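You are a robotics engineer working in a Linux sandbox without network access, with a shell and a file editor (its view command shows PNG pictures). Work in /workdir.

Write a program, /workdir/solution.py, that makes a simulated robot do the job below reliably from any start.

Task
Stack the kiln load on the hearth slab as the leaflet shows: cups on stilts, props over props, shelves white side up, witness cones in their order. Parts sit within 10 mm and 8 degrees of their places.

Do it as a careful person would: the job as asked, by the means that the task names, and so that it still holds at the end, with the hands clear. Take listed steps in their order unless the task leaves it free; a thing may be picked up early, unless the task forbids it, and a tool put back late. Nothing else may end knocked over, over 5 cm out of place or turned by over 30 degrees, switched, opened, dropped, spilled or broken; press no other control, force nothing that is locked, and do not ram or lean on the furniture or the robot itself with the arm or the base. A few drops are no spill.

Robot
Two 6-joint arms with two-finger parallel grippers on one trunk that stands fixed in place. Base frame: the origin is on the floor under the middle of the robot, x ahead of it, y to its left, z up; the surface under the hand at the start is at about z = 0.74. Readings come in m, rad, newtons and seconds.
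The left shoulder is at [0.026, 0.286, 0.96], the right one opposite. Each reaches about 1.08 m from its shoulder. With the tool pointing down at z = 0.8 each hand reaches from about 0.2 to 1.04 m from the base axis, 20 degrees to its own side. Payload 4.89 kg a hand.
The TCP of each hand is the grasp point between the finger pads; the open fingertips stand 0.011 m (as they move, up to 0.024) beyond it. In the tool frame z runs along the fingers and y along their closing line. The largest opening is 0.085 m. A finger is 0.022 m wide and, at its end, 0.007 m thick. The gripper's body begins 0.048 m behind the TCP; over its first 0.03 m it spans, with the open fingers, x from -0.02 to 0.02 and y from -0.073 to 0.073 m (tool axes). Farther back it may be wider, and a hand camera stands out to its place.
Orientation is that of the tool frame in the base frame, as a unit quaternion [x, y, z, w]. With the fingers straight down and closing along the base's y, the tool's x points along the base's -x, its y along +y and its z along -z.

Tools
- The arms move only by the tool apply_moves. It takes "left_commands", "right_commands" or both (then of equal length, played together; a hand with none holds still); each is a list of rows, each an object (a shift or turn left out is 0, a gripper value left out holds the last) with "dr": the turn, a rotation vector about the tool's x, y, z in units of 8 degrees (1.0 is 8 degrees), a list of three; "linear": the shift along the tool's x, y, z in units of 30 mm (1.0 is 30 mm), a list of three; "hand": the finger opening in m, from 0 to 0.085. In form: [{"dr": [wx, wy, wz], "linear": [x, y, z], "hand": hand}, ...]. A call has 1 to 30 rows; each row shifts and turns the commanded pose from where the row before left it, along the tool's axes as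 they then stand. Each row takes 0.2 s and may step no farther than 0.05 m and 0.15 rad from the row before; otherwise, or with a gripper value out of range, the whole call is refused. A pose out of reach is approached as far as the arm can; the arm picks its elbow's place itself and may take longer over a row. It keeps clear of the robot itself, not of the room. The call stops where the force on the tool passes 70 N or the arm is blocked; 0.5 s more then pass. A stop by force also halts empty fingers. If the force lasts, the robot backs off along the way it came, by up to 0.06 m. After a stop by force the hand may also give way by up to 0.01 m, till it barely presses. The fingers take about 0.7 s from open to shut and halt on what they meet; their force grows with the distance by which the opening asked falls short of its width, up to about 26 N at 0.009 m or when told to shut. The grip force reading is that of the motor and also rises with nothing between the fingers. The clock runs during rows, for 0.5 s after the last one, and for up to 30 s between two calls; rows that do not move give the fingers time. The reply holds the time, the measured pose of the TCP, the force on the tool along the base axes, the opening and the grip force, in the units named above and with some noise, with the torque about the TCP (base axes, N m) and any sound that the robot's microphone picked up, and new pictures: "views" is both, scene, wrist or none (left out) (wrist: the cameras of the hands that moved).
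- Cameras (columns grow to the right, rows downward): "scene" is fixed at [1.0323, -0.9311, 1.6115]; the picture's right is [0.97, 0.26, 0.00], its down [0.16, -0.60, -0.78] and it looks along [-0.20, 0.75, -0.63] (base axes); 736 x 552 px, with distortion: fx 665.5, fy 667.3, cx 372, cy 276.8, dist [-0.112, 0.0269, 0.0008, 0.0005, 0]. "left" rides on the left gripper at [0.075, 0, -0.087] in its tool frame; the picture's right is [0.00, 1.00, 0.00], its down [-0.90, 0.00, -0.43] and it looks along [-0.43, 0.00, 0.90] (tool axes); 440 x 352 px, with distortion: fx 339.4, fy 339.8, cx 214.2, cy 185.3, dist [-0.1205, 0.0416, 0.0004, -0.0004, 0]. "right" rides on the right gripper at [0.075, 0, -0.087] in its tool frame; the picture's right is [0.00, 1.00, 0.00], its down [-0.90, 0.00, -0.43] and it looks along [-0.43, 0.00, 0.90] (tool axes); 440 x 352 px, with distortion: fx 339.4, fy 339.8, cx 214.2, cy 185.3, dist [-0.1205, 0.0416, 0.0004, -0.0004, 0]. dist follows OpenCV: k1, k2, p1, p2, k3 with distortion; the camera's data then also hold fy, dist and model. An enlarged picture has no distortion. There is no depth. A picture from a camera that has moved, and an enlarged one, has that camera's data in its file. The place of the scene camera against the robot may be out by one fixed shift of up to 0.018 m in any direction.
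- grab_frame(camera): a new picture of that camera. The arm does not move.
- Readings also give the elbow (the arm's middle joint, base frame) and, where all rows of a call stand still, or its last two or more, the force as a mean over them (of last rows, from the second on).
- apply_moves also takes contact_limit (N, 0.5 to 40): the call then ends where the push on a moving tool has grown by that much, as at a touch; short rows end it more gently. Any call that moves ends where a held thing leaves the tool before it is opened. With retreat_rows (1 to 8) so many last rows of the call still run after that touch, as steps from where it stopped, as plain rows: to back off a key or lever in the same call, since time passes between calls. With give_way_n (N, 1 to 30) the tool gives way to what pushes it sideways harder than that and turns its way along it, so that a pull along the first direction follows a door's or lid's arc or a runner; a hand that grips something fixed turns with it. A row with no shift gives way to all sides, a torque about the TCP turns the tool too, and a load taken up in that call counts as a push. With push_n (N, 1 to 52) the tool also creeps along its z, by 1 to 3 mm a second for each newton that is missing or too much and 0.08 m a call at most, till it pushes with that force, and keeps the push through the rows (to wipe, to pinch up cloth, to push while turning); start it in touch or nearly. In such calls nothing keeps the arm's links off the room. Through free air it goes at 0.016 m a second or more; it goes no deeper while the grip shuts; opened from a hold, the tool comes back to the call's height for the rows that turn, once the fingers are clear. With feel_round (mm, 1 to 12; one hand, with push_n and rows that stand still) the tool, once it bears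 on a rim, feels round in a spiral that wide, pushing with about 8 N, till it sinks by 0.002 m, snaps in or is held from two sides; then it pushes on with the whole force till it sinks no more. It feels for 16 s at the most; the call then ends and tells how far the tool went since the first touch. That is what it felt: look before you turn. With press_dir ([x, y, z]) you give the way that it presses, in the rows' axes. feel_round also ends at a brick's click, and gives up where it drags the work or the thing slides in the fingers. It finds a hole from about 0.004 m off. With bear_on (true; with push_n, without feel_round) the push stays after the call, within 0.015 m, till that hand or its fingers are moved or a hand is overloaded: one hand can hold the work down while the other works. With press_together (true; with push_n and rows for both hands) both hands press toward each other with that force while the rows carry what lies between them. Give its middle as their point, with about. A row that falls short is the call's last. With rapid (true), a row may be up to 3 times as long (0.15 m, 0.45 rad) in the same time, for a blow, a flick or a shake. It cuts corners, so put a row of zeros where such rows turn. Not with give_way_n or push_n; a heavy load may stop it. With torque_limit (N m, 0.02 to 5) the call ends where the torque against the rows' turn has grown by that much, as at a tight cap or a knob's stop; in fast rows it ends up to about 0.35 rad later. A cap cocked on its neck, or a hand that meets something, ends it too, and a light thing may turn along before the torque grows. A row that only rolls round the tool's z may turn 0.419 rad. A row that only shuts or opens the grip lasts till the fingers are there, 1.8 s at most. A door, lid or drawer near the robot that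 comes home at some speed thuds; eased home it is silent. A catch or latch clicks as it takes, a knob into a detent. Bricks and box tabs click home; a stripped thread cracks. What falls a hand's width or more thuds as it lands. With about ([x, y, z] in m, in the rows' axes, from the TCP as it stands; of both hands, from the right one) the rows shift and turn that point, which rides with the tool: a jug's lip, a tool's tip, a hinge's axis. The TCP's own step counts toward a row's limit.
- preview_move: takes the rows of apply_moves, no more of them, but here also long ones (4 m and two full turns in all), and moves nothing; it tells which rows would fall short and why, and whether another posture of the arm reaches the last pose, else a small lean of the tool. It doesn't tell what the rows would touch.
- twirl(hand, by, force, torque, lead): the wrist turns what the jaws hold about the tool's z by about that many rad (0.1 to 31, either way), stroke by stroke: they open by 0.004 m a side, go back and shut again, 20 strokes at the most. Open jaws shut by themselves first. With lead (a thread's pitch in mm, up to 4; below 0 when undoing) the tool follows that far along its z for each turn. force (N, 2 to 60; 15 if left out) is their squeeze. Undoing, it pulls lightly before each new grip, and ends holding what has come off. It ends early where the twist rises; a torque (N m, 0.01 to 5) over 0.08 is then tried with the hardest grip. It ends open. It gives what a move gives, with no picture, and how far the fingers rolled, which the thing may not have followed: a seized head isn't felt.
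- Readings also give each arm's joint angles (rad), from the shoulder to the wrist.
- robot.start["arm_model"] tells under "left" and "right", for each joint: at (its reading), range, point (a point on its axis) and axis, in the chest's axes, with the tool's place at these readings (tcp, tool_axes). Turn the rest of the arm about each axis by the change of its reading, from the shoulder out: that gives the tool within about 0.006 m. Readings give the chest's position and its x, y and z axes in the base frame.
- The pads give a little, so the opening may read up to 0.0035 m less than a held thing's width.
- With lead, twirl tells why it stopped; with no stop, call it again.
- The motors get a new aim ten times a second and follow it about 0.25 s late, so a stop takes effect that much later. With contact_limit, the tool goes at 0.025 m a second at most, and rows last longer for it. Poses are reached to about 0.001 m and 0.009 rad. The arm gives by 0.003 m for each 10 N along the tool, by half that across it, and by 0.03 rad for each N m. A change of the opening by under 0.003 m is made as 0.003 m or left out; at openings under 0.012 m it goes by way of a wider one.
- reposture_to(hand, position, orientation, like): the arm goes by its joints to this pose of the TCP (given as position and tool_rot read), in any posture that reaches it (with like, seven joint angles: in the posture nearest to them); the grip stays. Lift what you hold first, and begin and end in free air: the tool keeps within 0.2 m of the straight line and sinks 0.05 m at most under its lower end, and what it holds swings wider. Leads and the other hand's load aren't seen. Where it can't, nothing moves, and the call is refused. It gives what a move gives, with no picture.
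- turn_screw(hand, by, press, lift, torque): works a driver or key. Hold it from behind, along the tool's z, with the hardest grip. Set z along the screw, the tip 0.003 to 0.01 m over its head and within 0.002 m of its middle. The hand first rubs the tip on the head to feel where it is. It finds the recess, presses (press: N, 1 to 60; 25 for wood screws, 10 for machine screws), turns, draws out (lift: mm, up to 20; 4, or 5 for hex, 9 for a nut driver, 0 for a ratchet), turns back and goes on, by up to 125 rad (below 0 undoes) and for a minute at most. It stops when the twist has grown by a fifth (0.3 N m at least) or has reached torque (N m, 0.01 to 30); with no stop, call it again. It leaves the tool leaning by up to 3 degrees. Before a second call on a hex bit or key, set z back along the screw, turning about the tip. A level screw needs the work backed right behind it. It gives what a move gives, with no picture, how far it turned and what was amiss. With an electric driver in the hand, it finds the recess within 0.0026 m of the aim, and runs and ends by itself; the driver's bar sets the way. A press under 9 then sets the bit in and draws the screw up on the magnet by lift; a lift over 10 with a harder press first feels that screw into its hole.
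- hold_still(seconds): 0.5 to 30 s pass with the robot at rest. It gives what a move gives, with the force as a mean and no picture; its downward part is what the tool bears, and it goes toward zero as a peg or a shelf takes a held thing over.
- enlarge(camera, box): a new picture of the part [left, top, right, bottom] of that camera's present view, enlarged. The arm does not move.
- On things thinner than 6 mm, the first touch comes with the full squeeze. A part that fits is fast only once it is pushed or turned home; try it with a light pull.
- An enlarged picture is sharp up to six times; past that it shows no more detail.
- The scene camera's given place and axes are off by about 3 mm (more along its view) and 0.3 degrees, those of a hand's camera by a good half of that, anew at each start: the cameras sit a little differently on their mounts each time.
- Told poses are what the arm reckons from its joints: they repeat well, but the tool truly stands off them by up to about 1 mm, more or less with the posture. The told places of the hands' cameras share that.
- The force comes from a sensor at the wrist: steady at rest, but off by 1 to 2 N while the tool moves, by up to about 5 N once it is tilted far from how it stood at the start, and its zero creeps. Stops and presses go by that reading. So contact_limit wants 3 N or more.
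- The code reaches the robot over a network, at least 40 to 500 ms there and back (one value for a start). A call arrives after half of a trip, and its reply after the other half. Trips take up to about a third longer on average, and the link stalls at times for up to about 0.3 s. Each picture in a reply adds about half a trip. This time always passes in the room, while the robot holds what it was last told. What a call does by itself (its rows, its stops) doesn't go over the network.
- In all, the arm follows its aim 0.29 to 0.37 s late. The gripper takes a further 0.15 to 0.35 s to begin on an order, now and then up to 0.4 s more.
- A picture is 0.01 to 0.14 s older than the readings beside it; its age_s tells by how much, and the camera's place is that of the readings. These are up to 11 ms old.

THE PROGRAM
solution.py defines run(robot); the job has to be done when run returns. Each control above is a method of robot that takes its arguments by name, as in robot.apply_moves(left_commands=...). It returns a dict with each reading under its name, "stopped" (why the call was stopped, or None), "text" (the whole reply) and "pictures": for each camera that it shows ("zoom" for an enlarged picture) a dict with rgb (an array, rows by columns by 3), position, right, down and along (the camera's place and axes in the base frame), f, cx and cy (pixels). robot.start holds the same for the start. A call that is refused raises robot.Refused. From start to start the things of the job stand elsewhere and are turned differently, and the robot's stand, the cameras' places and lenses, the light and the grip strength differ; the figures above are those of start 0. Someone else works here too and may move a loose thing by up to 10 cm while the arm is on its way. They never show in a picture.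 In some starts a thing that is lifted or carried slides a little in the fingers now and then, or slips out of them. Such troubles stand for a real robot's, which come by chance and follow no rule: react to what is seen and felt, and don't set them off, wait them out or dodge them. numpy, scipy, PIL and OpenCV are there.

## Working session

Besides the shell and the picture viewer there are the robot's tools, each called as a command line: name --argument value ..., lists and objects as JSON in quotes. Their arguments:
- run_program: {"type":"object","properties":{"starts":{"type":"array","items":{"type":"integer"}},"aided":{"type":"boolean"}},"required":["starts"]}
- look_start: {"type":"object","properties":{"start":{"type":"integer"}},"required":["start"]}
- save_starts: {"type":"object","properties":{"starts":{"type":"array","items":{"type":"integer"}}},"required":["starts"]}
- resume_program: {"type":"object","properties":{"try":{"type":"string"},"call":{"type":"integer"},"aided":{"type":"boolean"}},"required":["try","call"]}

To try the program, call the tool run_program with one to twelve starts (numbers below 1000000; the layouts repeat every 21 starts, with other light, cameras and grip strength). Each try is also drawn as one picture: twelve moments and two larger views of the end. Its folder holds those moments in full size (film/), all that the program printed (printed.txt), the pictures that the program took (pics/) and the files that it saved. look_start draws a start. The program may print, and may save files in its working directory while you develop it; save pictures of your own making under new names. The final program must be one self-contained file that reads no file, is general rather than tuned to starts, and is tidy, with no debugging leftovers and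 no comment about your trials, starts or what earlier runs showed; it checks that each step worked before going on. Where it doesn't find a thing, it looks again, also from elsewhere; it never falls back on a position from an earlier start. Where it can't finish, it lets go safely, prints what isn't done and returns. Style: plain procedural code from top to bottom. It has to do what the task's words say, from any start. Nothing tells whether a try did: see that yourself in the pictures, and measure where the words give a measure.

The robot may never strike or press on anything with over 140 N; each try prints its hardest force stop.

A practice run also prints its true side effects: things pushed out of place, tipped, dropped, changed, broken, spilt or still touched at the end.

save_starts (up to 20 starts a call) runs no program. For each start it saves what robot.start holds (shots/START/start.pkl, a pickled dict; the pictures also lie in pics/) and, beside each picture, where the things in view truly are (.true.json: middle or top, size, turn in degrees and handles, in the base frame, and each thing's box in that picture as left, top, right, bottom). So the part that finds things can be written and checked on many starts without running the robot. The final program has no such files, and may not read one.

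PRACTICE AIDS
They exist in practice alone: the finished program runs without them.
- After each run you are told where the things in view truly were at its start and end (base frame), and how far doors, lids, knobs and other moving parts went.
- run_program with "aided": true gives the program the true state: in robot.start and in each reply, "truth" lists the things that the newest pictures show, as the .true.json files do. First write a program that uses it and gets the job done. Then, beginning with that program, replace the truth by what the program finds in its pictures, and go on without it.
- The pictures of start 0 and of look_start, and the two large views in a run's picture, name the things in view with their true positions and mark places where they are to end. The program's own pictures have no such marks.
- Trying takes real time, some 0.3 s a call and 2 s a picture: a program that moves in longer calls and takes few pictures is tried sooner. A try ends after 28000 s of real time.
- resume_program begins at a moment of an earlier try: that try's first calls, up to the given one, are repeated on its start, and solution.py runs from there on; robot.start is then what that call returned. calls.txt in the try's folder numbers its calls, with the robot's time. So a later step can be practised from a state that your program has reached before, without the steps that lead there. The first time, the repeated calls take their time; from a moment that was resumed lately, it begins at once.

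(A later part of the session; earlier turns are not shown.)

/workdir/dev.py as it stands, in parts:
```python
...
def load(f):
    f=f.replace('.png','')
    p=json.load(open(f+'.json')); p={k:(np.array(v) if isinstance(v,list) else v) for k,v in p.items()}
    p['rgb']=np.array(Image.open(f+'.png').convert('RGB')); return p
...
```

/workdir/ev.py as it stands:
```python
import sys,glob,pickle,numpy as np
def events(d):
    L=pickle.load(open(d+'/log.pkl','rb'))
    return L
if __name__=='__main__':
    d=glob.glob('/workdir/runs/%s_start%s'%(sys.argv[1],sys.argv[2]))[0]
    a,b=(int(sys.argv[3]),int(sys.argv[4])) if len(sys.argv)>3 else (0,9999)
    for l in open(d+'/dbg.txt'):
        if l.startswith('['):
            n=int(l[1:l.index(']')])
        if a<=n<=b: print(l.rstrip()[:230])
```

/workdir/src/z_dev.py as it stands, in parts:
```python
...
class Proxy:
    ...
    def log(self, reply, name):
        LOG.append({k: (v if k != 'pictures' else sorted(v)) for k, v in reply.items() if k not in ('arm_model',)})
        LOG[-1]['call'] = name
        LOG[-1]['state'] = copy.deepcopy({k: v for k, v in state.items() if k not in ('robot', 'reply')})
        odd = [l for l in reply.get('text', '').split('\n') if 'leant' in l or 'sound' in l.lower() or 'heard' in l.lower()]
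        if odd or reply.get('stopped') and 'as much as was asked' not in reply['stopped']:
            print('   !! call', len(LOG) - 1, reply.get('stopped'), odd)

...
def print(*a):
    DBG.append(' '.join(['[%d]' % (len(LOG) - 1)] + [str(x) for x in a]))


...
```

run_program --starts '[135,136,137,138,139,140,141,142,143,149,151,153]' --aided true

```text
start 135: the program ran to its end; ended at 827 s after 286 calls; force stops 0; side effects: none; picture: runs/043_start135/film.png
truly, at the start (base frame, m): hearth slab middle [0.775, 0.064, 0.755], turned -43.0 degrees; tall kiln prop middle [0.62, 0.163, 0.772], turned -143.0 degrees; short kiln prop middle [0.588, 0.292, 0.765], turned -40.0 degrees; tall kiln prop middle [0.719, 0.344, 0.772], turned -106.0 degrees; short kiln prop middle [0.419, 0.052, 0.765], turned 72.0 degrees; tall kiln prop middle [0.688, 0.19, 0.772], turned -83.0 degrees; short kiln prop middle [0.666, 0.372, 0.765], turned -44.0 degrees; kiln stilt middle [0.521, 0.106, 0.746], turned -119.0 degrees; chalky espresso cup middle [0.636, -0.011, 0.761], turned 37.0 degrees; kiln stilt middle [0.711, -0.083, 0.746], turned -86.0 degrees; chalky espresso cup middle [0.473, 0.188, 0.761], turned -147.0 degrees; kiln shelf middle [1.014, -0.116, 0.826], turned 0.0 degrees; kiln shelf middle [1.049, -0.15, 0.826], turned 0.0 degrees; cone holder middle [0.638, -0.126, 0.746], turned -92.0 degrees; witness cone middle [0.898, -0.14, 0.76], turned -95.0 degrees; witness cone middle [0.886, -0.045, 0.76], turned 80.0 degrees
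truly, at the end (base frame, m): hearth slab middle [0.775, 0.064, 0.755], turned -43.0 degrees; tall kiln prop middle [0.778, -0.02, 0.802], turned -102.0 degrees; short kiln prop middle [0.69, 0.061, 0.869], turned -41.0 degrees; tall kiln prop middle [0.691, 0.062, 0.802], turned -60.0 degrees; short kiln prop middle [0.777, -0.022, 0.869], turned -43.0 degrees; kiln stilt middle [0.748, 0.099, 0.776], turned -44.0 degrees; kiln stilt middle [0.812, 0.039, 0.776], turned -42.0 degrees; chalky espresso cup middle [0.811, 0.039, 0.804], turned -144.0 degrees; kiln shelf middle [0.776, 0.063, 0.839], turned -133.0 degrees; kiln shelf middle [0.776, 0.064, 0.898], turned -133.0 degrees; cone holder middle [0.766, 0.054, 0.85], turned -43.0 degrees; witness cone middle [0.768, 0.057, 0.868], turned -42.0 degrees; witness cone middle [0.787, 0.034, 0.868], turned -162.0 degrees; terracotta salt dish middle [0.767, 0.057, 0.914], turned 98.0 degrees
[285] The load is stacked.

start 136: the program ran to its end; ended at 891 s after 311 calls; force stops 0; side effects: none; picture: runs/043_start136/film.png
truly, at the start (base frame, m): hearth slab middle [0.796, 0.033, 0.755], turned -50.0 degrees; tall kiln prop middle [0.628, 0.131, 0.772], turned -115.0 degrees; short kiln prop middle [0.692, 0.162, 0.765], turned 148.0 degrees; tall kiln prop middle [0.683, 0.221, 0.772], turned 37.0 degrees; short kiln prop middle [0.475, 0.08, 0.765], turned -61.0 degrees; tall kiln prop middle [0.723, 0.315, 0.772], turned 152.0 degrees; short kiln prop middle [0.558, 0.129, 0.765], turned 19.0 degrees; kiln stilt middle [0.65, -0.021, 0.746], turned 18.0 degrees; chalky espresso cup middle [0.538, -0.022, 0.761], turned 79.0 degrees; kiln stilt middle [0.604, 0.218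, 0.746], turned 168.0 degrees; chalky espresso cup middle [0.633, 0.35, 0.761], turned 163.0 degrees; kiln shelf middle [0.942, -0.061, 0.826], turned 135.0 degrees; kiln shelf middle [0.97, -0.1, 0.826], turned 135.0 degrees; cone holder middle [0.735, -0.246, 0.746], turned 88.0 degrees; witness cone middle [0.623, -0.118, 0.76], turned -129.0 degrees; witness cone middle [0.649, -0.141, 0.76], turned 179.0 degrees
truly, at the end (base frame, m): hearth slab middle [0.796, 0.033, 0.755], turned -50.0 degrees; tall kiln prop middle [0.789, -0.055, 0.802], turned -148.0 degrees; short kiln prop middle [0.711, 0.04, 0.869], turned 144.0 degrees; tall kiln prop middle [0.71, 0.039, 0.802], turned 28.0 degrees; short kiln prop middle [0.789, -0.053, 0.869], turned 17.0 degrees; kiln stilt middle [0.829, 0.005, 0.776], turned 70.0 degrees; chalky espresso cup middle [0.829, 0.005, 0.804], turned 159.0 degrees; kiln shelf middle [0.797, 0.034, 0.839], turned -140.0 degrees; kiln shelf middle [0.796, 0.034, 0.898], turned -140.0 degrees; cone holder middle [0.786, 0.026, 0.85], turned -50.0 degrees; witness cone middle [0.786, 0.023, 0.868], turned -169.0 degrees; witness cone middle [0.804, 0.003, 0.868], turned -171.0 degrees; terracotta salt dish middle [0.789, 0.026, 0.914], turned 57.0 degrees
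[310] The load is stacked.

start 137: the program ran to its end; ended at 1082 s after 303 calls; force stops 0; side effects: none; picture: runs/043_start137/film.png
truly, at the start (base frame, m): hearth slab middle [0.82, 0.04, 0.755], turned -44.0 degrees; tall kiln prop middle [0.75, 0.187, 0.772], turned 94.0 degrees; short kiln prop middle [0.651, 0.085, 0.765], turned 141.0 degrees; tall kiln prop middle [0.959, -0.031, 0.772], turned 12.0 degrees; short kiln prop middle [0.519, 0.068, 0.765], turned -23.0 degrees; tall kiln prop middle [0.616, 0.193, 0.772], turned 121.0 degrees; short kiln prop middle [0.558, -0.092, 0.765], turned 164.0 degrees; kiln stilt middle [0.425, 0.06, 0.746], turned -68.0 degrees; chalky espresso cup middle [0.717, -0.187, 0.761], turned -113.0 degrees; kiln stilt middle [0.722, 0.3, 0.746], turned 180.0 degrees; chalky espresso cup middle [0.688, 0.381, 0.761], turned 89.0 degrees; kiln shelf middle [0.99, -0.146, 0.826], turned 135.0 degrees; kiln shelf middle [1.027, -0.177, 0.826], turned 135.0 degrees; cone holder middle [0.626, -0.016, 0.746], turned -38.0 degrees; witness cone middle [0.67, -0.075, 0.76], turned -82.0 degrees; witness cone middle [0.876, -0.3, 0.76], turned -102.0 degrees
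truly, at the end (base frame, m): hearth slab middle [0.82, 0.04, 0.755], turned -44.0 degrees; tall kiln prop middle [0.735, 0.038, 0.802], turned 84.0 degrees; short kiln prop middle [0.687, 0.067, 0.752], turned 113.0 degrees; tall kiln prop middle [0.821, -0.046, 0.802], turned 14.0 degrees; short kiln prop middle [0.519, 0.068, 0.765], turned -23.0 degrees; short kiln prop middle [0.863, 0.082, 0.869], turned -13.0 degrees; kiln stilt middle [0.856, 0.014, 0.776], turned -166.0 degrees; chalky espresso cup middle [0.856, 0.014, 0.804], turned 157.0 degrees; kiln shelf middle [0.82, 0.04, 0.839], turned -134.0 degrees; kiln shelf middle [1.027, -0.177, 0.826], turned -33.0 degrees; cone holder middle [0.811, 0.03, 0.85], turned -44.0 degrees; witness cone middle [0.793, 0.05, 0.868], turned -43.0 degrees; witness cone middle [0.808, 0.03, 0.868], turned 77.0 degrees; witness cone middle [0.831, 0.009, 0.868], turned -163.0 degrees; terracotta salt dish middle [0.915, -0.096, 0.751], turned 51.0 degrees
[70] Trouble: the green cup is not where it was
[283] Trouble: no hand can get at the second short prop
[286] Trouble: no hand can get at the second short prop
[289] Trouble: no hand can get at the second short prop
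[302] Not done: second short prop, third short prop, second shelf, dish

start 138: the program ran to its end; ended at 765 s after 272 calls; force stops 0; side effects: none; picture: runs/043_start138/film.png
truly, at the start (base frame, m): hearth slab middle [0.795, 0.059, 0.755], turned -31.0 degrees; tall kiln prop middle [0.734, 0.32, 0.772], turned 137.0 degrees; short kiln prop middle [0.462, 0.157, 0.765], turned -154.0 degrees; tall kiln prop middle [0.588, 0.143, 0.772], turned -44.0 degrees; short kiln prop middle [0.611, 0.255, 0.765], turned -170.0 degrees; tall kiln prop middle [0.735, 0.398, 0.772], turned -28.0 degrees; short kiln prop middle [0.611, 0.337, 0.765], turned -93.0 degrees; kiln stilt middle [0.583, 0.206, 0.746], turned 49.0 degrees; chalky espresso cup middle [0.557, -0.057, 0.761], turned 158.0 degrees; kiln stilt middle [0.504, 0.067, 0.746], turned -1.0 degrees; chalky espresso cup middle [0.68, -0.105, 0.761], turned 28.0 degrees; kiln shelf middle [1.022, -0.139, 0.826], turned 0.0 degrees; kiln shelf middle [1.054, -0.175, 0.826], turned 0.0 degrees; cone holder middle [0.748, -0.319, 0.746], turned 38.0 degrees; witness cone middle [0.886, -0.106, 0.76], turned 93.0 degrees; witness cone middle [0.606, -0.165, 0.76], turned 150.0 degrees
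truly, at the end (base frame, m): hearth slab middle [0.795, 0.059, 0.755], turned -31.0 degrees; tall kiln prop middle [0.712, 0.039, 0.802], turned -46.0 degrees; short kiln prop middle [0.712, 0.039, 0.869], turned -165.0 degrees; tall kiln prop middle [0.814, -0.026, 0.802], turned -26.0 degrees; short kiln prop middle [0.815, -0.024, 0.869], turned -95.0 degrees; kiln stilt middle [0.762, 0.087, 0.776], turned 93.0 degrees; kiln stilt middle [0.837, 0.042, 0.776], turned 91.0 degrees; chalky espresso cup middle [0.836, 0.041, 0.804], turned 50.0 degrees; kiln shelf middle [0.795, 0.059, 0.839], turned -121.0 degrees; kiln shelf middle [0.795, 0.06, 0.898], turned -121.0 degrees; cone holder middle [0.792, 0.048, 0.85], turned -31.0 degrees; witness cone middle [0.794, 0.045, 0.868], turned -151.0 degrees; witness cone middle [0.813, 0.033, 0.868], turned 89.0 degrees; terracotta salt dish middle [0.791, 0.049, 0.914], turned 84.0 degrees
[271] The load is stacked.

start 139: the program ran to its end; ended at 833 s after 281 calls; force stops 0; side effects: none; picture: runs/043_start139/film.png
truly, at the start (base frame, m): hearth slab middle [0.803, 0.031, 0.755], turned -45.0 degrees; tall kiln prop middle [0.667, -0.008, 0.772], turned -81.0 degrees; short kiln prop middle [0.521, 0.012, 0.765], turned 91.0 degrees; tall kiln prop middle [0.703, 0.26, 0.772], turned -110.0 degrees; short kiln prop middle [0.511, 0.181, 0.765], turned 31.0 degrees; tall kiln prop middle [0.596, 0.085, 0.772], turned 26.0 degrees; short kiln prop middle [0.663, 0.308, 0.765], turned 74.0 degrees; kiln stilt middle [0.569, -0.053, 0.746], turned 179.0 degrees; chalky espresso cup middle [0.626, -0.103, 0.761], turned -22.0 degrees; kiln stilt middle [0.667, 0.128,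 0.746], turned 13.0 degrees; chalky espresso cup middle [0.488, -0.079, 0.761], turned 114.0 degrees; kiln shelf middle [1.012, -0.15, 0.826], turned 0.0 degrees; kiln shelf middle [1.055, -0.173, 0.826], turned 0.0 degrees; cone holder middle [0.625, 0.201, 0.746], turned 175.0 degrees; witness cone middle [0.928, -0.073, 0.76], turned -43.0 degrees; witness cone middle [0.803, -0.275, 0.76], turned -136.0 degrees
truly, at the end (base frame, m): hearth slab middle [0.803, 0.031, 0.755], turned -45.0 degrees; tall kiln prop middle [0.717, 0.031, 0.802], turned -78.0 degrees; short kiln prop middle [0.717, 0.032, 0.869], turned 81.0 degrees; tall kiln prop middle [0.801, -0.053, 0.802], turned 25.0 degrees; short kiln prop middle [0.801, -0.054, 0.869], turned 76.0 degrees; kiln stilt middle [0.838, 0.006, 0.776], turned 72.0 degrees; chalky espresso cup middle [0.838, 0.007, 0.804], turned 176.0 degrees; kiln shelf middle [0.803, 0.034, 0.839], turned -135.0 degrees; kiln shelf middle [0.802, 0.034, 0.898], turned -135.0 degrees; cone holder middle [0.794, 0.023, 0.85], turned -46.0 degrees; witness cone middle [0.792, 0.024, 0.868], turned 74.0 degrees; witness cone middle [0.815, 0.005, 0.868], turned -46.0 degrees; terracotta salt dish middle [0.796, 0.024, 0.914], turned 53.0 degrees
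[121] Trouble: a move was stopped: stopped in row 6 (right hand): the held thing left the tool; the commanded 
[280] The load is stacked.

start 140: the program ran to its end; ended at 1230 s after 420 calls; force stops 0; side effects: none; picture: runs/043_start140/film.png
truly, at the start (base frame, m): hearth slab middle [0.806, 0.028, 0.755], turned -45.0 degrees; tall kiln prop middle [0.667, -0.028, 0.772], turned -44.0 degrees; short kiln prop middle [0.748, 0.305, 0.765], turned 108.0 degrees; tall kiln prop middle [0.7, 0.238, 0.772], turned -103.0 degrees; short kiln prop middle [0.481, 0.144, 0.765], turned -165.0 degrees; tall kiln prop middle [0.508, 0.185, 0.772], turned -43.0 degrees; short kiln prop middle [0.68, 0.177, 0.765], turned 148.0 degrees; kiln stilt middle [0.654, -0.113, 0.746], turned 68.0 degrees; chalky espresso cup middle [0.614, 0.193, 0.761], turned -143.0 degrees; kiln stilt middle [0.579, -0.078, 0.746], turned 135.0 degrees; chalky espresso cup middle [0.635, 0.11, 0.761], turned 43.0 degrees; kiln shelf middle [1.006, -0.155, 0.826], turned 135.0 degrees; kiln shelf middle [1.037, -0.192, 0.826], turned 135.0 degrees; cone holder middle [0.725, -0.092, 0.746], turned -54.0 degrees; witness cone middle [0.62, -0.153, 0.76], turned -129.0 degrees; witness cone middle [0.674, -0.163, 0.76], turned 15.0 degrees
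truly, at the end (base frame, m): hearth slab middle [0.806, 0.028, 0.755], turned -45.0 degrees; tall kiln prop middle [0.808, -0.057, 0.802], turned -48.0 degrees; short kiln prop middle [0.806, -0.055, 0.869], turned -89.0 degrees; tall kiln prop middle [0.721, 0.028, 0.802], turned -108.0 degrees; short kiln prop middle [0.721, 0.028, 0.869], turned -171.0 degrees; kiln stilt middle [0.844, 0.003, 0.776], turned -164.0 degrees; chalky espresso cup middle [0.845, 0.003, 0.804], turned 35.0 degrees; kiln shelf middle [0.808, 0.029, 0.839], turned -135.0 degrees; kiln shelf middle [0.807, 0.029, 0.898], turned -135.0 degrees; cone holder middle [0.802, 0.022, 0.85], turned -45.0 degrees; witness cone middle [0.804, 0.024, 0.868], turned -45.0 degrees; witness cone middle [0.822, 0.002, 0.868], turned -165.0 degrees; terracotta salt dish middle [0.798, 0.02, 0.914], turned -31.0 degrees
[204] Trouble: the pink cone does not stand where it was set down
[216] Trouble: the holder is not where it was
[272] Trouble: the holder is not where it was
[419] The load is stacked.

start 141: the program ran to its end; ended at 873 s after 277 calls; force stops 0; side effects: none; picture: runs/043_start141/film.png
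truly, at the start (base frame, m): hearth slab middle [0.807, 0.013, 0.755], turned -45.0 degrees; tall kiln prop middle [0.633, -0.116, 0.772], turned 50.0 degrees; short kiln prop middle [0.739, -0.163, 0.765], turned 155.0 degrees; tall kiln prop middle [0.552, 0.258, 0.772], turned 50.0 degrees; short kiln prop middle [0.646, 0.138, 0.765], turned 107.0 degrees; tall kiln prop middle [0.583, 0.124, 0.772], turned 9.0 degrees; short kiln prop middle [0.618, 0.294, 0.765], turned 143.0 degrees; kiln stilt middle [0.76, 0.159, 0.746], turned -167.0 degrees; chalky espresso cup middle [0.508, 0.085, 0.761], turned -14.0 degrees; kiln stilt middle [0.573, 0.047, 0.746], turned 57.0 degrees; chalky espresso cup middle [0.703, 0.421, 0.761], turned 154.0 degrees; kiln shelf middle [1.022, -0.121, 0.826], turned 135.0 degrees; kiln shelf middle [1.053, -0.158, 0.826], turned 135.0 degrees; cone holder middle [0.603, -0.042, 0.746], turned 103.0 degrees; witness cone middle [0.939, -0.186, 0.76], turned 128.0 degrees; witness cone middle [0.87, -0.332, 0.76], turned 178.0 degrees
truly, at the end (base frame, m): hearth slab middle [0.807, 0.013, 0.755], turned -45.0 degrees; tall kiln prop middle [0.808, -0.073, 0.802], turned 53.0 degrees; short kiln prop middle [0.807, -0.072, 0.869], turned 146.0 degrees; tall kiln prop middle [0.724, 0.012, 0.802], turned 52.0 degrees; short kiln prop middle [0.724, 0.012, 0.869], turned 107.0 degrees; kiln stilt middle [0.842, -0.013, 0.776], turned -165.0 degrees; chalky espresso cup middle [0.845, -0.014, 0.804], turned 154.0 degrees; kiln shelf middle [0.807, 0.013, 0.839], turned -135.0 degrees; kiln shelf middle [0.807, 0.013, 0.898], turned -135.0 degrees; cone holder middle [0.8, 0.004, 0.85], turned -45.0 degrees; witness cone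 middle [0.798, 0.005, 0.868], turned 76.0 degrees; witness cone middle [0.82, -0.018, 0.868], turned -164.0 degrees; terracotta salt dish middle [0.798, 0.005, 0.914], turned -113.0 degrees
[276] The load is stacked.

start 142: the program ran to its end; ended at 930 s after 327 calls; force stops 0; side effects: none; picture: runs/043_start142/film.png
truly, at the start (base frame, m): hearth slab middle [0.751, 0.006, 0.755], turned -135.0 degrees; tall kiln prop middle [0.627, 0.302, 0.772], turned 139.0 degrees; short kiln prop middle [0.659, 0.367, 0.765], turned -138.0 degrees; tall kiln prop middle [0.776, 0.377, 0.772], turned 140.0 degrees; short kiln prop middle [0.619, 0.071, 0.765], turned -124.0 degrees; tall kiln prop middle [0.644, 0.252, 0.772], turned -113.0 degrees; short kiln prop middle [0.492, 0.117, 0.765], turned 101.0 degrees; kiln stilt middle [0.612, 0.195, 0.746], turned 149.0 degrees; chalky espresso cup middle [0.542, -0.099, 0.761], turned 33.0 degrees; kiln stilt middle [0.593, 0.128, 0.746], turned -61.0 degrees; chalky espresso cup middle [0.713, 0.203, 0.761], turned -152.0 degrees; kiln shelf middle [1.032, -0.14, 0.826], turned 0.0 degrees; kiln shelf middle [1.056, -0.181, 0.826], turned 0.0 degrees; cone holder middle [0.702, -0.214, 0.746], turned -42.0 degrees; witness cone middle [0.817, -0.212, 0.76], turned 38.0 degrees; witness cone middle [0.761, -0.152, 0.76], turned 71.0 degrees
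truly, at the end (base frame, m): hearth slab middle [0.751, 0.006, 0.755], turned -135.0 degrees; tall kiln prop middle [0.666, 0.007, 0.802], turned 145.0 degrees; short kiln prop middle [0.665, 0.006, 0.869], turned -147.0 degrees; tall kiln prop middle [0.752, 0.091, 0.802], turned 98.0 degrees; short kiln prop middle [0.752, 0.091, 0.869], turned -124.0 degrees; tall kiln prop middle [0.795, -0.038, 0.802], turned -77.0 degrees; short kiln prop middle [0.795, -0.038, 0.869], turned 97.0 degrees; kiln stilt middle [0.725, -0.029, 0.776], turned -14.0 degrees; chalky espresso cup middle [0.725, -0.029, 0.804], turned -156.0 degrees; kiln shelf middle [0.753, 0.006, 0.839], turned -136.0 degrees; kiln shelf middle [0.753, 0.007, 0.898], turned -136.0 degrees; cone holder middle [0.743, 0.016, 0.85], turned -137.0 degrees; witness cone middle [0.724, -0.001, 0.868], turned -17.0 degrees; terracotta salt dish middle [0.744, 0.014, 0.914], turned 20.0 degrees
[93] Trouble: the way to the second tall prop is not free
[326] The load is stacked.

start 143: the program ran to its end; ended at 824 s after 286 calls; force stops 0; side effects: none; picture: runs/043_start143/film.png
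truly, at the start (base frame, m): hearth slab middle [0.806, 0.028, 0.755], turned -45.0 degrees; tall kiln prop middle [0.63, -0.094, 0.772], turned -150.0 degrees; short kiln prop middle [0.682, 0.154, 0.765], turned 26.0 degrees; tall kiln prop middle [0.55, 0.218, 0.772], turned 169.0 degrees; short kiln prop middle [0.659, -0.022, 0.765], turned 59.0 degrees; tall kiln prop middle [0.777, 0.359, 0.772], turned -108.0 degrees; short kiln prop middle [0.647, 0.226, 0.765], turned 155.0 degrees; kiln stilt middle [0.566, -0.029, 0.746], turned 28.0 degrees; chalky espresso cup middle [0.601, 0.05, 0.761], turned 67.0 degrees; kiln stilt middle [0.488, 0.154, 0.746], turned 106.0 degrees; chalky espresso cup middle [0.674, 0.384, 0.761], turned 172.0 degrees; kiln shelf middle [0.976, -0.079, 0.826], turned 135.0 degrees; kiln shelf middle [1.0, -0.121, 0.826], turned 135.0 degrees; cone holder middle [0.702, -0.166, 0.746], turned 39.0 degrees; witness cone middle [0.812, -0.217, 0.76], turned -104.0 degrees; witness cone middle [0.496, 0.047, 0.76], turned -114.0 degrees
truly, at the end (base frame, m): hearth slab middle [0.806, 0.028, 0.755], turned -45.0 degrees; tall kiln prop middle [0.721, 0.028, 0.802], turned -129.0 degrees; tall kiln prop middle [0.806, -0.057, 0.802], turned 168.0 degrees; short kiln prop middle [0.722, 0.027, 0.869], turned 60.0 degrees; short kiln prop middle [0.805, -0.057, 0.869], turned 144.0 degrees; kiln stilt middle [0.842, 0.002, 0.776], turned -43.0 degrees; chalky espresso cup middle [0.842, 0.0, 0.804], turned 168.0 degrees; kiln shelf middle [0.807, 0.028, 0.839], turned -135.0 degrees; kiln shelf middle [0.807, 0.029, 0.898], turned -135.0 degrees; cone holder middle [0.801, 0.02, 0.85], turned -44.0 degrees; witness cone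 middle [0.803, 0.022, 0.868], turned -44.0 degrees; witness cone middle [0.818, 0.003, 0.868], turned 76.0 degrees; terracotta salt dish middle [0.799, 0.021, 0.914], turned -133.0 degrees
[285] The load is stacked.

start 149: the program ran to its end; ended at 939 s after 314 calls; force stops 0; side effects: none; picture: runs/043_start149/film.png
truly, at the start (base frame, m): hearth slab middle [0.806, 0.029, 0.755], turned -45.0 degrees; tall kiln prop middle [0.622, 0.166, 0.772], turned 143.0 degrees; short kiln prop middle [0.526, 0.031, 0.765], turned 160.0 degrees; tall kiln prop middle [0.569, 0.066, 0.772], turned 151.0 degrees; short kiln prop middle [0.586, 0.006, 0.765], turned 112.0 degrees; tall kiln prop middle [0.745, 0.164, 0.772], turned -58.0 degrees; short kiln prop middle [0.771, 0.432, 0.765], turned -98.0 degrees; kiln stilt middle [0.707, -0.125, 0.746], turned -7.0 degrees; chalky espresso cup middle [0.661, 0.08, 0.761], turned -150.0 degrees; kiln stilt middle [0.616, 0.251, 0.746], turned 117.0 degrees; chalky espresso cup middle [0.552, 0.193, 0.761], turned 72.0 degrees; kiln shelf middle [1.043, -0.117, 0.826], turned 135.0 degrees; kiln shelf middle [1.08, -0.147, 0.826], turned 135.0 degrees; cone holder middle [0.644, -0.044, 0.746], turned -138.0 degrees; witness cone middle [0.882, -0.083, 0.76], turned -79.0 degrees; witness cone middle [0.963, -0.279, 0.76], turned 108.0 degrees
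truly, at the end (base frame, m): hearth slab middle [0.806, 0.029, 0.755], turned -45.0 degrees; tall kiln prop middle [0.721, 0.03, 0.802], turned -160.0 degrees; short kiln prop middle [0.722, 0.027, 0.869], turned 157.0 degrees; tall kiln prop middle [0.805, -0.057, 0.802], turned -21.0 degrees; short kiln prop middle [0.806, -0.056, 0.869], turned -95.0 degrees; kiln stilt middle [0.841, 0.002, 0.776], turned 76.0 degrees; chalky espresso cup middle [0.841, 0.002, 0.804], turned 66.0 degrees; kiln shelf middle [0.806, 0.029, 0.839], turned -134.0 degrees; kiln shelf middle [0.81, 0.026, 0.898], turned -135.0 degrees; cone holder middle [0.795, 0.021, 0.85], turned -45.0 degrees; witness cone middle [0.798, 0.023, 0.868], turned -46.0 degrees; witness cone middle [0.816, 0.004, 0.868], turned -45.0 degrees; terracotta salt dish middle [0.8, 0.021, 0.914], turned -109.0 degrees
[120] Trouble: a move was stopped: stopped in row 5 (left hand): the force on the tool changed by as much as w
[260] Trouble: the third short prop is not where it was
[313] The load is stacked.

start 151: the program ran to its end; ended at 1057 s after 339 calls; force stops 0; side effects: none; picture: runs/043_start151/film.png
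truly, at the start (base frame, m): hearth slab middle [0.802, 0.042, 0.755], turned -127.0 degrees; tall kiln prop middle [0.784, 0.44, 0.772], turned -132.0 degrees; short kiln prop middle [0.685, 0.115, 0.765], turned -20.0 degrees; tall kiln prop middle [0.797, 0.35, 0.772], turned -100.0 degrees; short kiln prop middle [0.625, 0.054, 0.765], turned 131.0 degrees; tall kiln prop middle [0.742, 0.273, 0.772], turned 28.0 degrees; short kiln prop middle [0.554, 0.161, 0.765], turned -14.0 degrees; kiln stilt middle [0.69, 0.19, 0.746], turned 35.0 degrees; chalky espresso cup middle [0.508, 0.213, 0.761], turned 102.0 degrees; kiln stilt middle [0.472, 0.046, 0.746], turned 81.0 degrees; chalky espresso cup middle [0.572, -0.004, 0.761], turned -160.0 degrees; kiln shelf middle [1.03, -0.139, 0.826], turned 0.0 degrees; kiln shelf middle [1.044, -0.185, 0.826], turned 0.0 degrees; cone holder middle [0.594, -0.1, 0.746], turned 22.0 degrees; witness cone middle [0.759, -0.154, 0.76], turned 62.0 degrees; witness cone middle [0.87, -0.105, 0.76], turned -146.0 degrees
truly, at the end (base frame, m): hearth slab middle [0.802, 0.042, 0.755], turned -127.0 degrees; tall kiln prop middle [0.717, 0.031, 0.802], turned -130.0 degrees; short kiln prop middle [0.717, 0.03, 0.869], turned -17.0 degrees; tall kiln prop middle [0.79, 0.125, 0.802], turned -99.0 degrees; short kiln prop middle [0.85, 0.004, 0.869], turned 134.0 degrees; tall kiln prop middle [0.848, 0.011, 0.802], turned -143.0 degrees; short kiln prop middle [0.791, 0.125, 0.869], turned -75.0 degrees; kiln stilt middle [0.783, 0.002, 0.776], turned -6.0 degrees; chalky espresso cup middle [0.783, 0.004, 0.804], turned -164.0 degrees; kiln shelf middle [0.801, 0.044, 0.839], turned -127.0 degrees; kiln shelf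 middle [0.802, 0.044, 0.898], turned -127.0 degrees; cone holder middle [0.795, 0.053, 0.85], turned -129.0 degrees; witness cone middle [0.776, 0.031, 0.868], turned 111.0 degrees; terracotta salt dish middle [0.794, 0.047, 0.914], turned 110.0 degrees
[338] The load is stacked.

start 153: the program ran to its end; ended at 840 s after 183 calls; force stops 0; side effects: none; picture: runs/043_start153/film.png
truly, at the start (base frame, m): hearth slab middle [0.78, 0.003, 0.755], turned -43.0 degrees; tall kiln prop middle [0.626, 0.163, 0.772], turned -13.0 degrees; short kiln prop middle [0.651, 0.114, 0.765], turned 136.0 degrees; tall kiln prop middle [0.686, 0.346, 0.772], turned -56.0 degrees; short kiln prop middle [0.516, -0.085, 0.765], turned 43.0 degrees; tall kiln prop middle [0.741, 0.142, 0.772], turned 57.0 degrees; short kiln prop middle [0.675, 0.219, 0.765], turned -75.0 degrees; kiln stilt middle [0.532, -0.004, 0.746], turned 175.0 degrees; chalky espresso cup middle [0.566, 0.107, 0.761], turned 38.0 degrees; kiln stilt middle [0.569, 0.253, 0.746], turned -167.0 degrees; chalky espresso cup middle [0.52, 0.178, 0.761], turned -71.0 degrees; kiln shelf middle [1.017, -0.109, 0.826], turned 135.0 degrees; kiln shelf middle [1.047, -0.147, 0.826], turned 135.0 degrees; cone holder middle [0.771, -0.209, 0.746], turned -112.0 degrees; witness cone middle [0.891, -0.121, 0.76], turned -68.0 degrees; witness cone middle [1.079, -0.209, 0.76], turned 57.0 degrees
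truly, at the end (base frame, m): hearth slab middle [0.78, 0.003, 0.755], turned -43.0 degrees; tall kiln prop middle [0.695, 0.002, 0.802], turned -17.0 degrees; short kiln prop middle [0.651, 0.114, 0.765], turned 136.0 degrees; tall kiln prop middle [0.82, 0.047, 0.802], turned -57.0 degrees; short kiln prop middle [0.516, -0.085, 0.765], turned 43.0 degrees; tall kiln prop middle [0.785, -0.065, 0.802], turned 37.0 degrees; short kiln prop middle [0.675, 0.219, 0.765], turned -75.0 degrees; kiln stilt middle [0.754, 0.039, 0.776], turned -165.0 degrees; chalky espresso cup middle [0.755, 0.039, 0.804], turned 34.0 degrees; kiln stilt middle [0.817, -0.021, 0.776], turned -165.0 degrees; chalky espresso cup middle [0.815, -0.02, 0.804], turned -66.0 degrees; kiln shelf middle [1.017, -0.109, 0.826], turned 135.0 degrees; kiln shelf middle [1.047, -0.147, 0.826], turned 135.0 degrees; cone holder middle [0.771, -0.209, 0.746], turned -112.0 degrees; witness cone middle [0.891, -0.121, 0.76], turned -68.0 degrees; witness cone middle [1.079, -0.209, 0.76], turned 57.0 degrees
[121] Trouble: no hand can get at the third tall prop
[144] Trouble: the third tall prop was not found
[168] Trouble: the third tall prop is not where it was
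[172] Trouble: invalid index to scalar variable.
[182] Not done: third tall prop, first shelf, holder, yellow cone, pink cone, purple cone, first short prop, second short prop, third short prop, second shelf, dish
```

```bash
cd /workdir; grep -c TEST runs/043*/dbg.txt | cut -c15- | tr '\n' ' '; echo; python3 ev.py 043 137 255 303 | cut -c1-170; echo ------; python3 ev.py 043 153 95 183 | cut -c1-170 | head -70
```

```text
135/dbg.txt:2 136/dbg.txt:8 137/dbg.txt:8 138/dbg.txt:0 139/dbg.txt:4 140/dbg.txt:2 141/dbg.txt:4 142/dbg.txt:2 143/dbg.txt:4 149/dbg.txt:4 151/dbg.txt:6 153/dbg.txt:2 
[256]   grip 25.4 38.5 [ 0.3 -0.2 -0. ]
[258]    !! call 258 TEST DROP first short prop []
[258] Trouble: a move was stopped: TEST DROP first short prop
[261]    found first short prop 0.76 [833.7  59.  863.1] tilt 74
[261]    looked 0 []
[261] first short prop right 4.4 tilt 19
[262]   look 0.90 [ 0.2  0.5 -0. ] [ 0.  -0.  -0.3]
[263]   again 0.88 [ 0.4  0.2 -0. ]
[265]   grip 24.6 37.9 [0.2 0.1 0. ]
[267]   held 0.83 False [ 0.9  0.2 -0.2] [-0.   1.3 -0. ] open 24.6
[270]   down 1.2 [ 0.2 -0.1] [ 0.8 -0.6  1.7]
[272]   look 0.90 [ 0.7 -1.1 -0. ] [-0. -0. -0.]
[272]   off [ 1.7 -0.1 -0. ] 150.0
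[272] second short prop right 0.0 tilt 0
[274]   look 0.94 [ 0.2 -0.2 -0. ] [0. 0. 0.]
[275]   again 0.91 [-0.2 -0.2 -0. ]
[277]   grip 26.1 32.9 [0.1 1.  0.1]
[279]    !! call 279 TEST DROP second short prop []
[279] Trouble: a move was stopped: TEST DROP second short prop
[283]    found second short prop 0.72 [687.8  65.9 753. ] tilt 90
[283]    looked 0 []
[283] Trouble: no hand can get at the second short prop
[286]    found second short prop 0.72 [688.1  66.1 753. ] tilt 90
[286]    looked 0 []
[286] Trouble: no hand can get at the second short prop
[289]    found second short prop 0.73 [688.   66.2 753. ] tilt 90
[289]    looked 0 []
[289] Trouble: no hand can get at the second short prop
[292]    found second short prop 0.73 [688.  66. 753.] tilt 90
[292]    looked 0 []
[292] Trouble: no hand can get at the second short prop
[295]    found second short prop 0.72 [688.   66.1 753. ] tilt 90
[295]    looked 0 []
[295] Trouble: no hand can get at the second short prop
[298]    found second short prop 0.71 [688.1  66.  753. ] tilt 90
[298]    looked 0 []
[298] Trouble: no hand can get at the second short prop
[301]    found second short prop 0.72 [688.1  66.1 753. ] tilt 90
[301]    looked 0 []
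[301] Trouble: no hand can get at the second short prop
[302] Not done: second short prop, third short prop, second shelf, dish
[303] cpu 272.3
------
[95]   grip 25.3 19.2 [-0.7  0.1  0.3]
[97]    !! call 97 TEST DROP third tall prop []
[97] Trouble: a move was stopped: TEST DROP third tall prop
[101]    looked 0 ['third tall prop']
[105]    looked 1 ['third tall prop']
[113]    looked 2 ['third tall prop']
[121]    found third tall prop 0.45 [ 887.  -200.3  754.2] tilt 88
[121]    looked 3 []
[121] Trouble: no hand can get at the third tall prop
[124]    check first tall prop 0.91 0.41 [ 0.9 -3.1 -0. ]
[124]    looked 0 ['third tall prop']
[128]    looked 1 ['third tall prop']
[136]    looked 2 ['third tall prop']
[144]    looked 3 ['third tall prop']
[144] Trouble: the third tall prop was not found
[147]    looked 0 ['third tall prop']
[151]    looked 1 ['third tall prop']
[159]    looked 2 ['third tall prop']
[167]    found third tall prop 0.46 [913.9  92.5 788.1] tilt 54
[167]    looked 3 []
[167] third tall prop right 0.4 tilt 47
[168]   look 0.39 [-0.9 -2.7 -0. ] [0.  0.  4.7]
[168] Trouble: the third tall prop is not where it was
[172]    looked 0 ['third tall prop']
[172] Trouble: invalid index to scalar variable.
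[172] CRASH Traceback (most recent call last):
  File "solution.py", line 1936, in attempt
    action(*arguments)
    ~~~~~~^^^^^^^^^^^^
  File "solution.py", line 1915, in advance
    take_stock()
    ~~~~~~~~~~^^
  File "solution.py", line 1596, in take_stock
    check_places(new)
    ~~~~~~~~~~~~^^^^^
  File "solution.py", line 1034, in check_places
    p, R, quality, visible = measured(name, pictures)
                             ~~~~~~~~^^^^^^^^^^^^^^^^
  File "solution.py", line 1016, in measured
    return settled(name, *place, pictures, bodies, play, wariness=KNOWN)
  File "solution.py", line 858, in settled
    quality *= np.clip(support(form, colour, p[None], R[None], pictures, apart, doubt=doubt)[0] / contrast, 0, 1)
                       ~~~~~~~~~~~~~~~~~~~~~~~~~~~~~~~~~~~~~~~~~~~~~~~~~~~~~~~~~~~~~~~~~~~~~^^^
IndexError: invalid index to scalar variable.

[175]    looked 0 ['third tall prop']
[175] Trouble: invalid index to scalar variable.
[175] CRASH Traceback (most recent call last):
  File "solution.py", line 1936, in attempt
    action(*arguments)
    ~~~~~~^^^^^^^^^^^^
  File "solution.py", line 1915, in advance
    take_stock()
    ~~~~~~~~~~^^
  File "solution.py", line 1596, in take_stock
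    check_places(new)
    ~~~~~~~~~~~~^^^^^
  File "solution.py", line 1034, in check_places
    p, R, quality, visible = measured(name, pictures)
                             ~~~~~~~~^^^^^^^^^^^^^^^^
  File "solution.py", line 1016, in measured
    return settled(name, *place, pictures, bodies, play, wariness=KNOWN)
  File "solution.py", line 858, in settled
    quality *= np.clip(support(form, colour, p[None], R[None], pictures, apart, doubt=doubt)[0] / contrast, 0, 1)
                       ~~~~~~~~~~~~~~~~~~~~~~~~~~~~~~~~~~~~~~~~~~~~~~~~~~~~~~~~~~~~~~~~~~~~~^^^
IndexError: invalid index to scalar variable.

[178]    looked 0 ['third tall prop']
[178] Trouble: invalid index to scalar variable.
[178] CRASH Traceback (most recent call last):
```

```bash
cd /workdir && python3 ev.py 043 140 160 350 | grep -v "ways\|start\|again\|grip" | cut -c1-150
```

```text
[160]   held 0.76 False [-0.  -0.9  0.2] [-0.   0.5 -0. ] open 14.0
[162]   look 0.94 [-0.7  1.3  0. ] [ 0.  0. -0.]
[165]    level 0.9
[166]    rim 0.95 0.82 holder [-0.3 -0.4 -0.1] cone [ 0.3  1.2 -1. ] to go [-2.8  1.5 -0. ] [-0.3  0.2  2.1]
[168]    end 17 [0.5 0.5 0. ] [0.  0.1 2.4]
[171]   look 0.93 [ 5.2  3.4 -0. ] [ 0.   0.  -1.1]
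[172]   look 0.86 [-0.9  1.1  0. ] [-0.   0.  -0.2]
[172]   off [-0.7  7.   0. ] -1.6
[172] holder right 1.3 tilt 12
[174]   look 0.93 [ 0.8 -1.2  0. ] [-0. -0. -0.]
[179]   held 0.79 False [0.3 0.5 0.3] [ 0.  -0.8  0. ] open 26.8
[182]   down 0.4 [ 0.5 -0. ] [0.3 0.2 1. ]
[185]   look 0.92 [-0.3  1.   0. ] [-0.  -0.   0.1]
[185]   off [-0.4  0.8  0. ] 0.3
[185] pink cone right 1.9 tilt 12
[187]   look 0.91 [0.3 0.5 0. ] [ 0.  -0.   1.1]
[193]   held 0.79 False [ 0.8 -0.4  0.7] [ 0.  -0.1  0. ] open 14.0
[195]   look 0.92 [-1.   1.4  0. ] [ 0.   0.  -0.1]
[198]    level 0.6
[199]    rim 0.92 0.87 holder [-0.2 -0.3 -0.1] cone [ 0.9  0.1 -0.7] to go [-4.3  2.8 -0. ] [-0.2  1.2  0.3]
[201]    end 17 [-0.2  0.   0.3] [0.3 0.6 1.7]
[204]   look 0.26 [2.9 1.7 0. ] [   0.    -0.  -179.3]
[204]   look 0.00 [ 0.5 -1.6 -0. ] [ 0.  -0.   0.7]
[204] Trouble: the pink cone does not stand where it was set down
[208]    check holder 0.46 0.90 [4.7 2.5 0. ]
[208]    check yellow cone 0.49 0.81 [3.6 2.3 0. ]
[208]    check third short prop 0.70 1.00 [ 0.5 -3.7 -0. ]
[208]    found pink cone 0.60 [805.   27.5 866.9] tilt 0
[208]    looked 0 []
[208] pink cone right 2.9 tilt 12
[210]   look 0.81 [-0.5  0.4  0. ] [-0.   0.   1.9]
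[215]   held 0.74 False [-0.  -1.   0.2] [-0.1  0.7 -0. ] open 13.2
[216]   look 0.26 [ 1.7 -0.4  0. ] [ 0.   0.  -0.6]
[216] Trouble: the holder is not where it was
[219]   held 0.75 False [ 0.2 -0.5  0.4] [-0.  0.  0.] open 13.2
[222]   down -1.1 [-0.3 -0.3] [0.5 0.8 1.1]
[225]   look 0.91 [1.1 0.2 0. ] [-0. -0. -2.]
[225]   off [ 0.8 -0.1  0. ] 118.0
[228]    check yellow cone 0.18 1.00 [ 0.7 -1.1  0. ]
[228]    check third short prop 0.69 1.00 [ 0.3 -3.  -0. ]
[228]    found holder 0.73 [806.   27.6 850.3] tilt 0
[228]    looked 0 ['yellow cone']
[232]    check slab 0.00 0.53 [ 0.1  0.1 -0. ]
[232]    found yellow cone 0.65 [786.5  46.7 866.9] tilt 0
[232]    looked 1 []
[232] holder right 1.3 tilt 12
[234]   look 0.94 [-0.3  0.5 -0. ] [-0.  -0.  -0.1]
[239]   held 0.80 False [-0.3 -0.8  0.1] [ 0.  -0.7 -0.1] open 26.8
[242]   down 0.1 [0.1 0.4] [-0.1  0.   1.3]
[245]   look 0.94 [ 0.4  0.5 -0. ] [-0.  -0.   0.1]
[245]   off [-0.1  1.1 -0. ] 0.3
[245] pink cone right 1.9 tilt 12
[247]   look 0.91 [ 0.8 -0.6  0. ] [ 0. -0.  0.]
[253]   held 0.80 False [ 0.4 -1.   0.6] [-0.  -0.4  0. ] open 13.6
[255]   look 0.88 [-0.3  0.1  0. ] [ 0. -0.  0.]
[258]    level 0.8
[259]    rim 0.93 0.81 holder [ 0.1 -0.2 -0.1] cone [ 0.9  0.  -0.9] to go [-3.5  2.   0. ] [ 0.8 -0.1  0.1]
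[261]    end 18 [-0.2  0.6  0.2] [ 0.1 -0.5  3.1]
[263]   look 0.08 [ 1.  -1.1 -0. ] [ 0.   0.  -1.6]
[264]   look 0.88 [-4.8 -5.8  0. ] [-0.   0.  -0.5]
[264]   off [ 0.7 -7.8  0. ] -0.5
[264] pink cone right 2.7 tilt 12
[266]   look 0.85 [-0.1 -0.1  0. ] [-0.   0.   0.3]
[271]   held 0.80 False [-0.5 -1.2  0.4] [-0.   0.3  0. ] open 12.8
[272]   look 0.27 [-0.6 -3.   0. ] [0. 0. 0.]
[272] Trouble: the holder is not where it was
[275]   held 0.80 False [-0.4 -0.6 -0. ] [-0.  -0.4 -0. ] open 12.8
[278]   down -1.5 [-0.1 -0.9] [0.3 0.  1.3]
[281]   look 0.91 [0.8 0.5 0. ] [-0. -0. -1.]
[281]   off [ 0.7 -0.4  0. ] -0.5
[284]    check yellow cone 0.54 1.00 [-3.2 -3.7 -0. ]
[284]    check third short prop 0.71 1.00 [ 0.5 -3.8 -0. ]
[284]    found holder 0.72 [795.7  14.7 850.3] tilt 0
[284]    looked 0 []
[284] holder right 1.8 tilt 0
[286]   look 0.92 [-0.6  0.7 -0. ] [-0.  -0.  -0.1]
[291]   held 0.80 False [-0.2 -0.9  0.8] [-0.  -1.   0.1] open 27.2
[294]   down 0.2 [ 0.2 -0.2] [-0.1 -1.   0.9]
[297]   look 0.94 [ 0.7  0.8 -0. ] [ 0.  -0.  -0.1]
[297]   off [ 0.3  0.9 -0. ] 0.3
[297] pink cone right 2.0 tilt 12
[299]   look 0.90 [ 0.6 -0.6  0. ] [-0. -0.  0.]
[305]   held 0.77 False [ 1.  -0.5  0.6] [0.1 0.8 0. ] open 14.0
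[307]   look 0.89 [ 0.3 -0.2  0. ] [0. 0. 0.]
[310]    level 1.0
[311]    rim 0.92 0.88 holder [-0.2 -0.  -0.1] cone [ 0.7  0.3 -1.1] to go [-3.9  2.2 -0. ] [-0.3  1.6 -0.4]
[313]    end 17 [-0.3 -0.8  0.2] [0.6 0.1 1.5]
[316]   look 0.93 [ 2.8  1.1 -0. ] [ 0.  -0.  -1.2]
[317]   look 0.82 [0.2 2.4 0. ] [-0.   0.   0.3]
[317]   off [0.8 3.4 0. ] -121.2
[317] purple cone right 2.0 tilt 12
[319]   look 0.90 [0.2 0.7 0. ] [0.  0.  4.4]
[324]   held 0.86 False [ 0.5 -0.9  0.8] [-0. -0.  0.] open 14.0
[326]   look 0.92 [-0.1  0.2 -0. ] [0.  0.  0.1]
[329]    level 0.9
[330]    rim 0.87 0.86 holder [-0.2  0.1 -0. ] cone [ 1.2  0.9 -0.9] to go [-3.9  2.  -0. ] [-0.2  0.9  1.3]
[332]    end 17 [0.1 0.5 0.3] [-0.7 -1.2  1.7]
[335]   look 0.94 [ 1.4 -0.8 -0. ] [ 0.  -0.   0.9]
[336]   look 0.79 [-0.1  1.2  0. ] [-0.   0.   0.5]
[336]   off [ 0.7  1.8 -0. ] 121.4
[336] first short prop right 0.1 tilt 12
[337]   look 0.85 [ 0.7  0.1 -0. ] [-0. -0.  0.]
[342]   held 0.68 False [-1.9 -0.  -0.3] [-0.  -1.4  0. ] open 25.6
[345]   down -0.4 [-0.3  0. ] [0.7 0.2 1.4]
[347]   look 0.76 [ 0.2  0.1 -0. ] [ 0. -0. -0.]
[347]   off [-0.3  0.1 -0. ] 49.7
[347] second short prop right 0.0 tilt 0
[348]   look 0.87 [ 0.4  0.3 -0. ] [0. 0. 0.]
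```

```bash
cd /workdir && python3 - <<'E'
import glob,re,pickle,numpy as np
np.set_printoptions(precision=1,suppress=True,linewidth=200)
rows=[]
for d in sorted(glob.glob('runs/04[23]_*')):
    lines=open(d+'/dbg.txt').read().split('\n'); L=pickle.load(open(d+'/log.pkl','rb'))
    def hold(n,way):
        while 0<=n<len(L):
            for t in L[n].get('truth') or []:
                if t['name']=='cone holder': return np.array(t['centre']),t['yaw']
            n+=way
    for i,l in enumerate(lines):
        if '   end ' in l and 'look' in lines[i+1]:
            n=int(l[1:l.index(']')]); f=[float(x) for x in re.findall(r'\[([^\[\]]*)\]$',l)[0].split()]
            deep=float(lines[i-2].split()[-1]); lev=float(lines[i-4].split()[-1])
            a,y=hold(n-1,-1); b,_=hold(n+1,1); c,s=np.cos(np.radians(y)),np.sin(np.radians(y))
            dd=(b-a)[:2]@np.array([[c,-s],[s,c]])*1000
            rows.append((abs(dd[1]),d[-3:],n,'deep %.1f level %.1f'%(deep,lev),'fz',f[2],'dfz %.1f'%(L[n]['right_force'][2]-L[n-1]['right_force'][2]),dd))
for r in sorted(rows,key=lambda r:-r[0])[:22]+sorted(rows,key=lambda r:-r[0])[-6:]: print(*r[1:])
print(len(rows))
E
```

```text
140 261 deep 5.8 level 0.8 fz 3.1 dfz 3.0 [ 1.4 -8.5]
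140 201 deep 4.5 level 0.6 fz 1.7 dfz 1.6 [0.  7.1]
140 168 deep 4.6 level 0.9 fz 2.4 dfz 2.6 [1.4 5.7]
142 196 deep 5.0 level 0.3 fz 1.0 dfz 1.4 [7.8 4.9]
140 313 deep 4.9 level 1.0 fz 1.5 dfz 1.3 [0.7 3.5]
138 156 deep 3.3 level 0.5 fz -0.3 dfz -0.4 [-0.2  2.2]
143 201 deep 5.4 level 0.7 fz 2.1 dfz 2.7 [2.1 2.1]
130 188 deep 4.2 level 0.6 fz -0.8 dfz -1.2 [-1.2  1.6]
127 170 deep 3.9 level 0.1 fz 0.4 dfz 0.5 [ 1.4 -1.5]
126 153 deep 4.2 level 0.3 fz -0.6 dfz -0.7 [-0.   1.4]
126 170 deep 3.5 level 0.3 fz -0.4 dfz -0.6 [ 0.  -1.4]
139 172 deep 4.0 level 0.1 fz -0.2 dfz 0.7 [-0.   1.4]
135 167 deep 4.8 level 0.2 fz -0.2 dfz 0.7 [-0.  -1.4]
139 211 deep 3.8 level 0.3 fz -0.1 dfz 0.4 [ 1.4 -1.4]
139 192 deep 3.5 level -0.0 fz -0.5 dfz -0.1 [ 1.4 -1.4]
145 169 deep 3.5 level 0.2 fz 1.1 dfz 0.4 [1.5 1.3]
146 190 deep 4.1 level 0.6 fz 0.5 dfz 1.1 [ 2.  -0.9]
138 194 deep 4.0 level 0.7 fz -0.8 dfz -1.2 [ 0.5 -0.9]
144 180 deep 3.7 level 0.4 fz -0.5 dfz 0.1 [ 0.6 -0.8]
134 171 deep 3.8 level 0.5 fz -0.2 dfz -0.2 [ 2.1 -0.8]
151 245 deep 4.2 level 0.1 fz 0.6 dfz 1.5 [ 0.6 -0.8]
146 173 deep 4.1 level 0.6 fz -0.3 dfz -0.3 [-0.6  0.8]
130 207 deep 3.5 level 0.5 fz -0.4 dfz 1.2 [0. 0.]
130 225 deep 4.3 level -0.0 fz -0.4 dfz 1.2 [0. 0.]
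136 225 deep 3.3 level -0.0 fz -0.2 dfz 0.3 [0. 0.]
141 155 deep 3.0 level 0.6 fz -0.6 dfz 0.3 [0. 0.]
141 195 deep 3.9 level 0.4 fz -0.8 dfz -0.2 [0. 0.]
149 224 deep 3.7 level 0.5 fz 0.0 dfz 0.6 [0. 0.]
70
```

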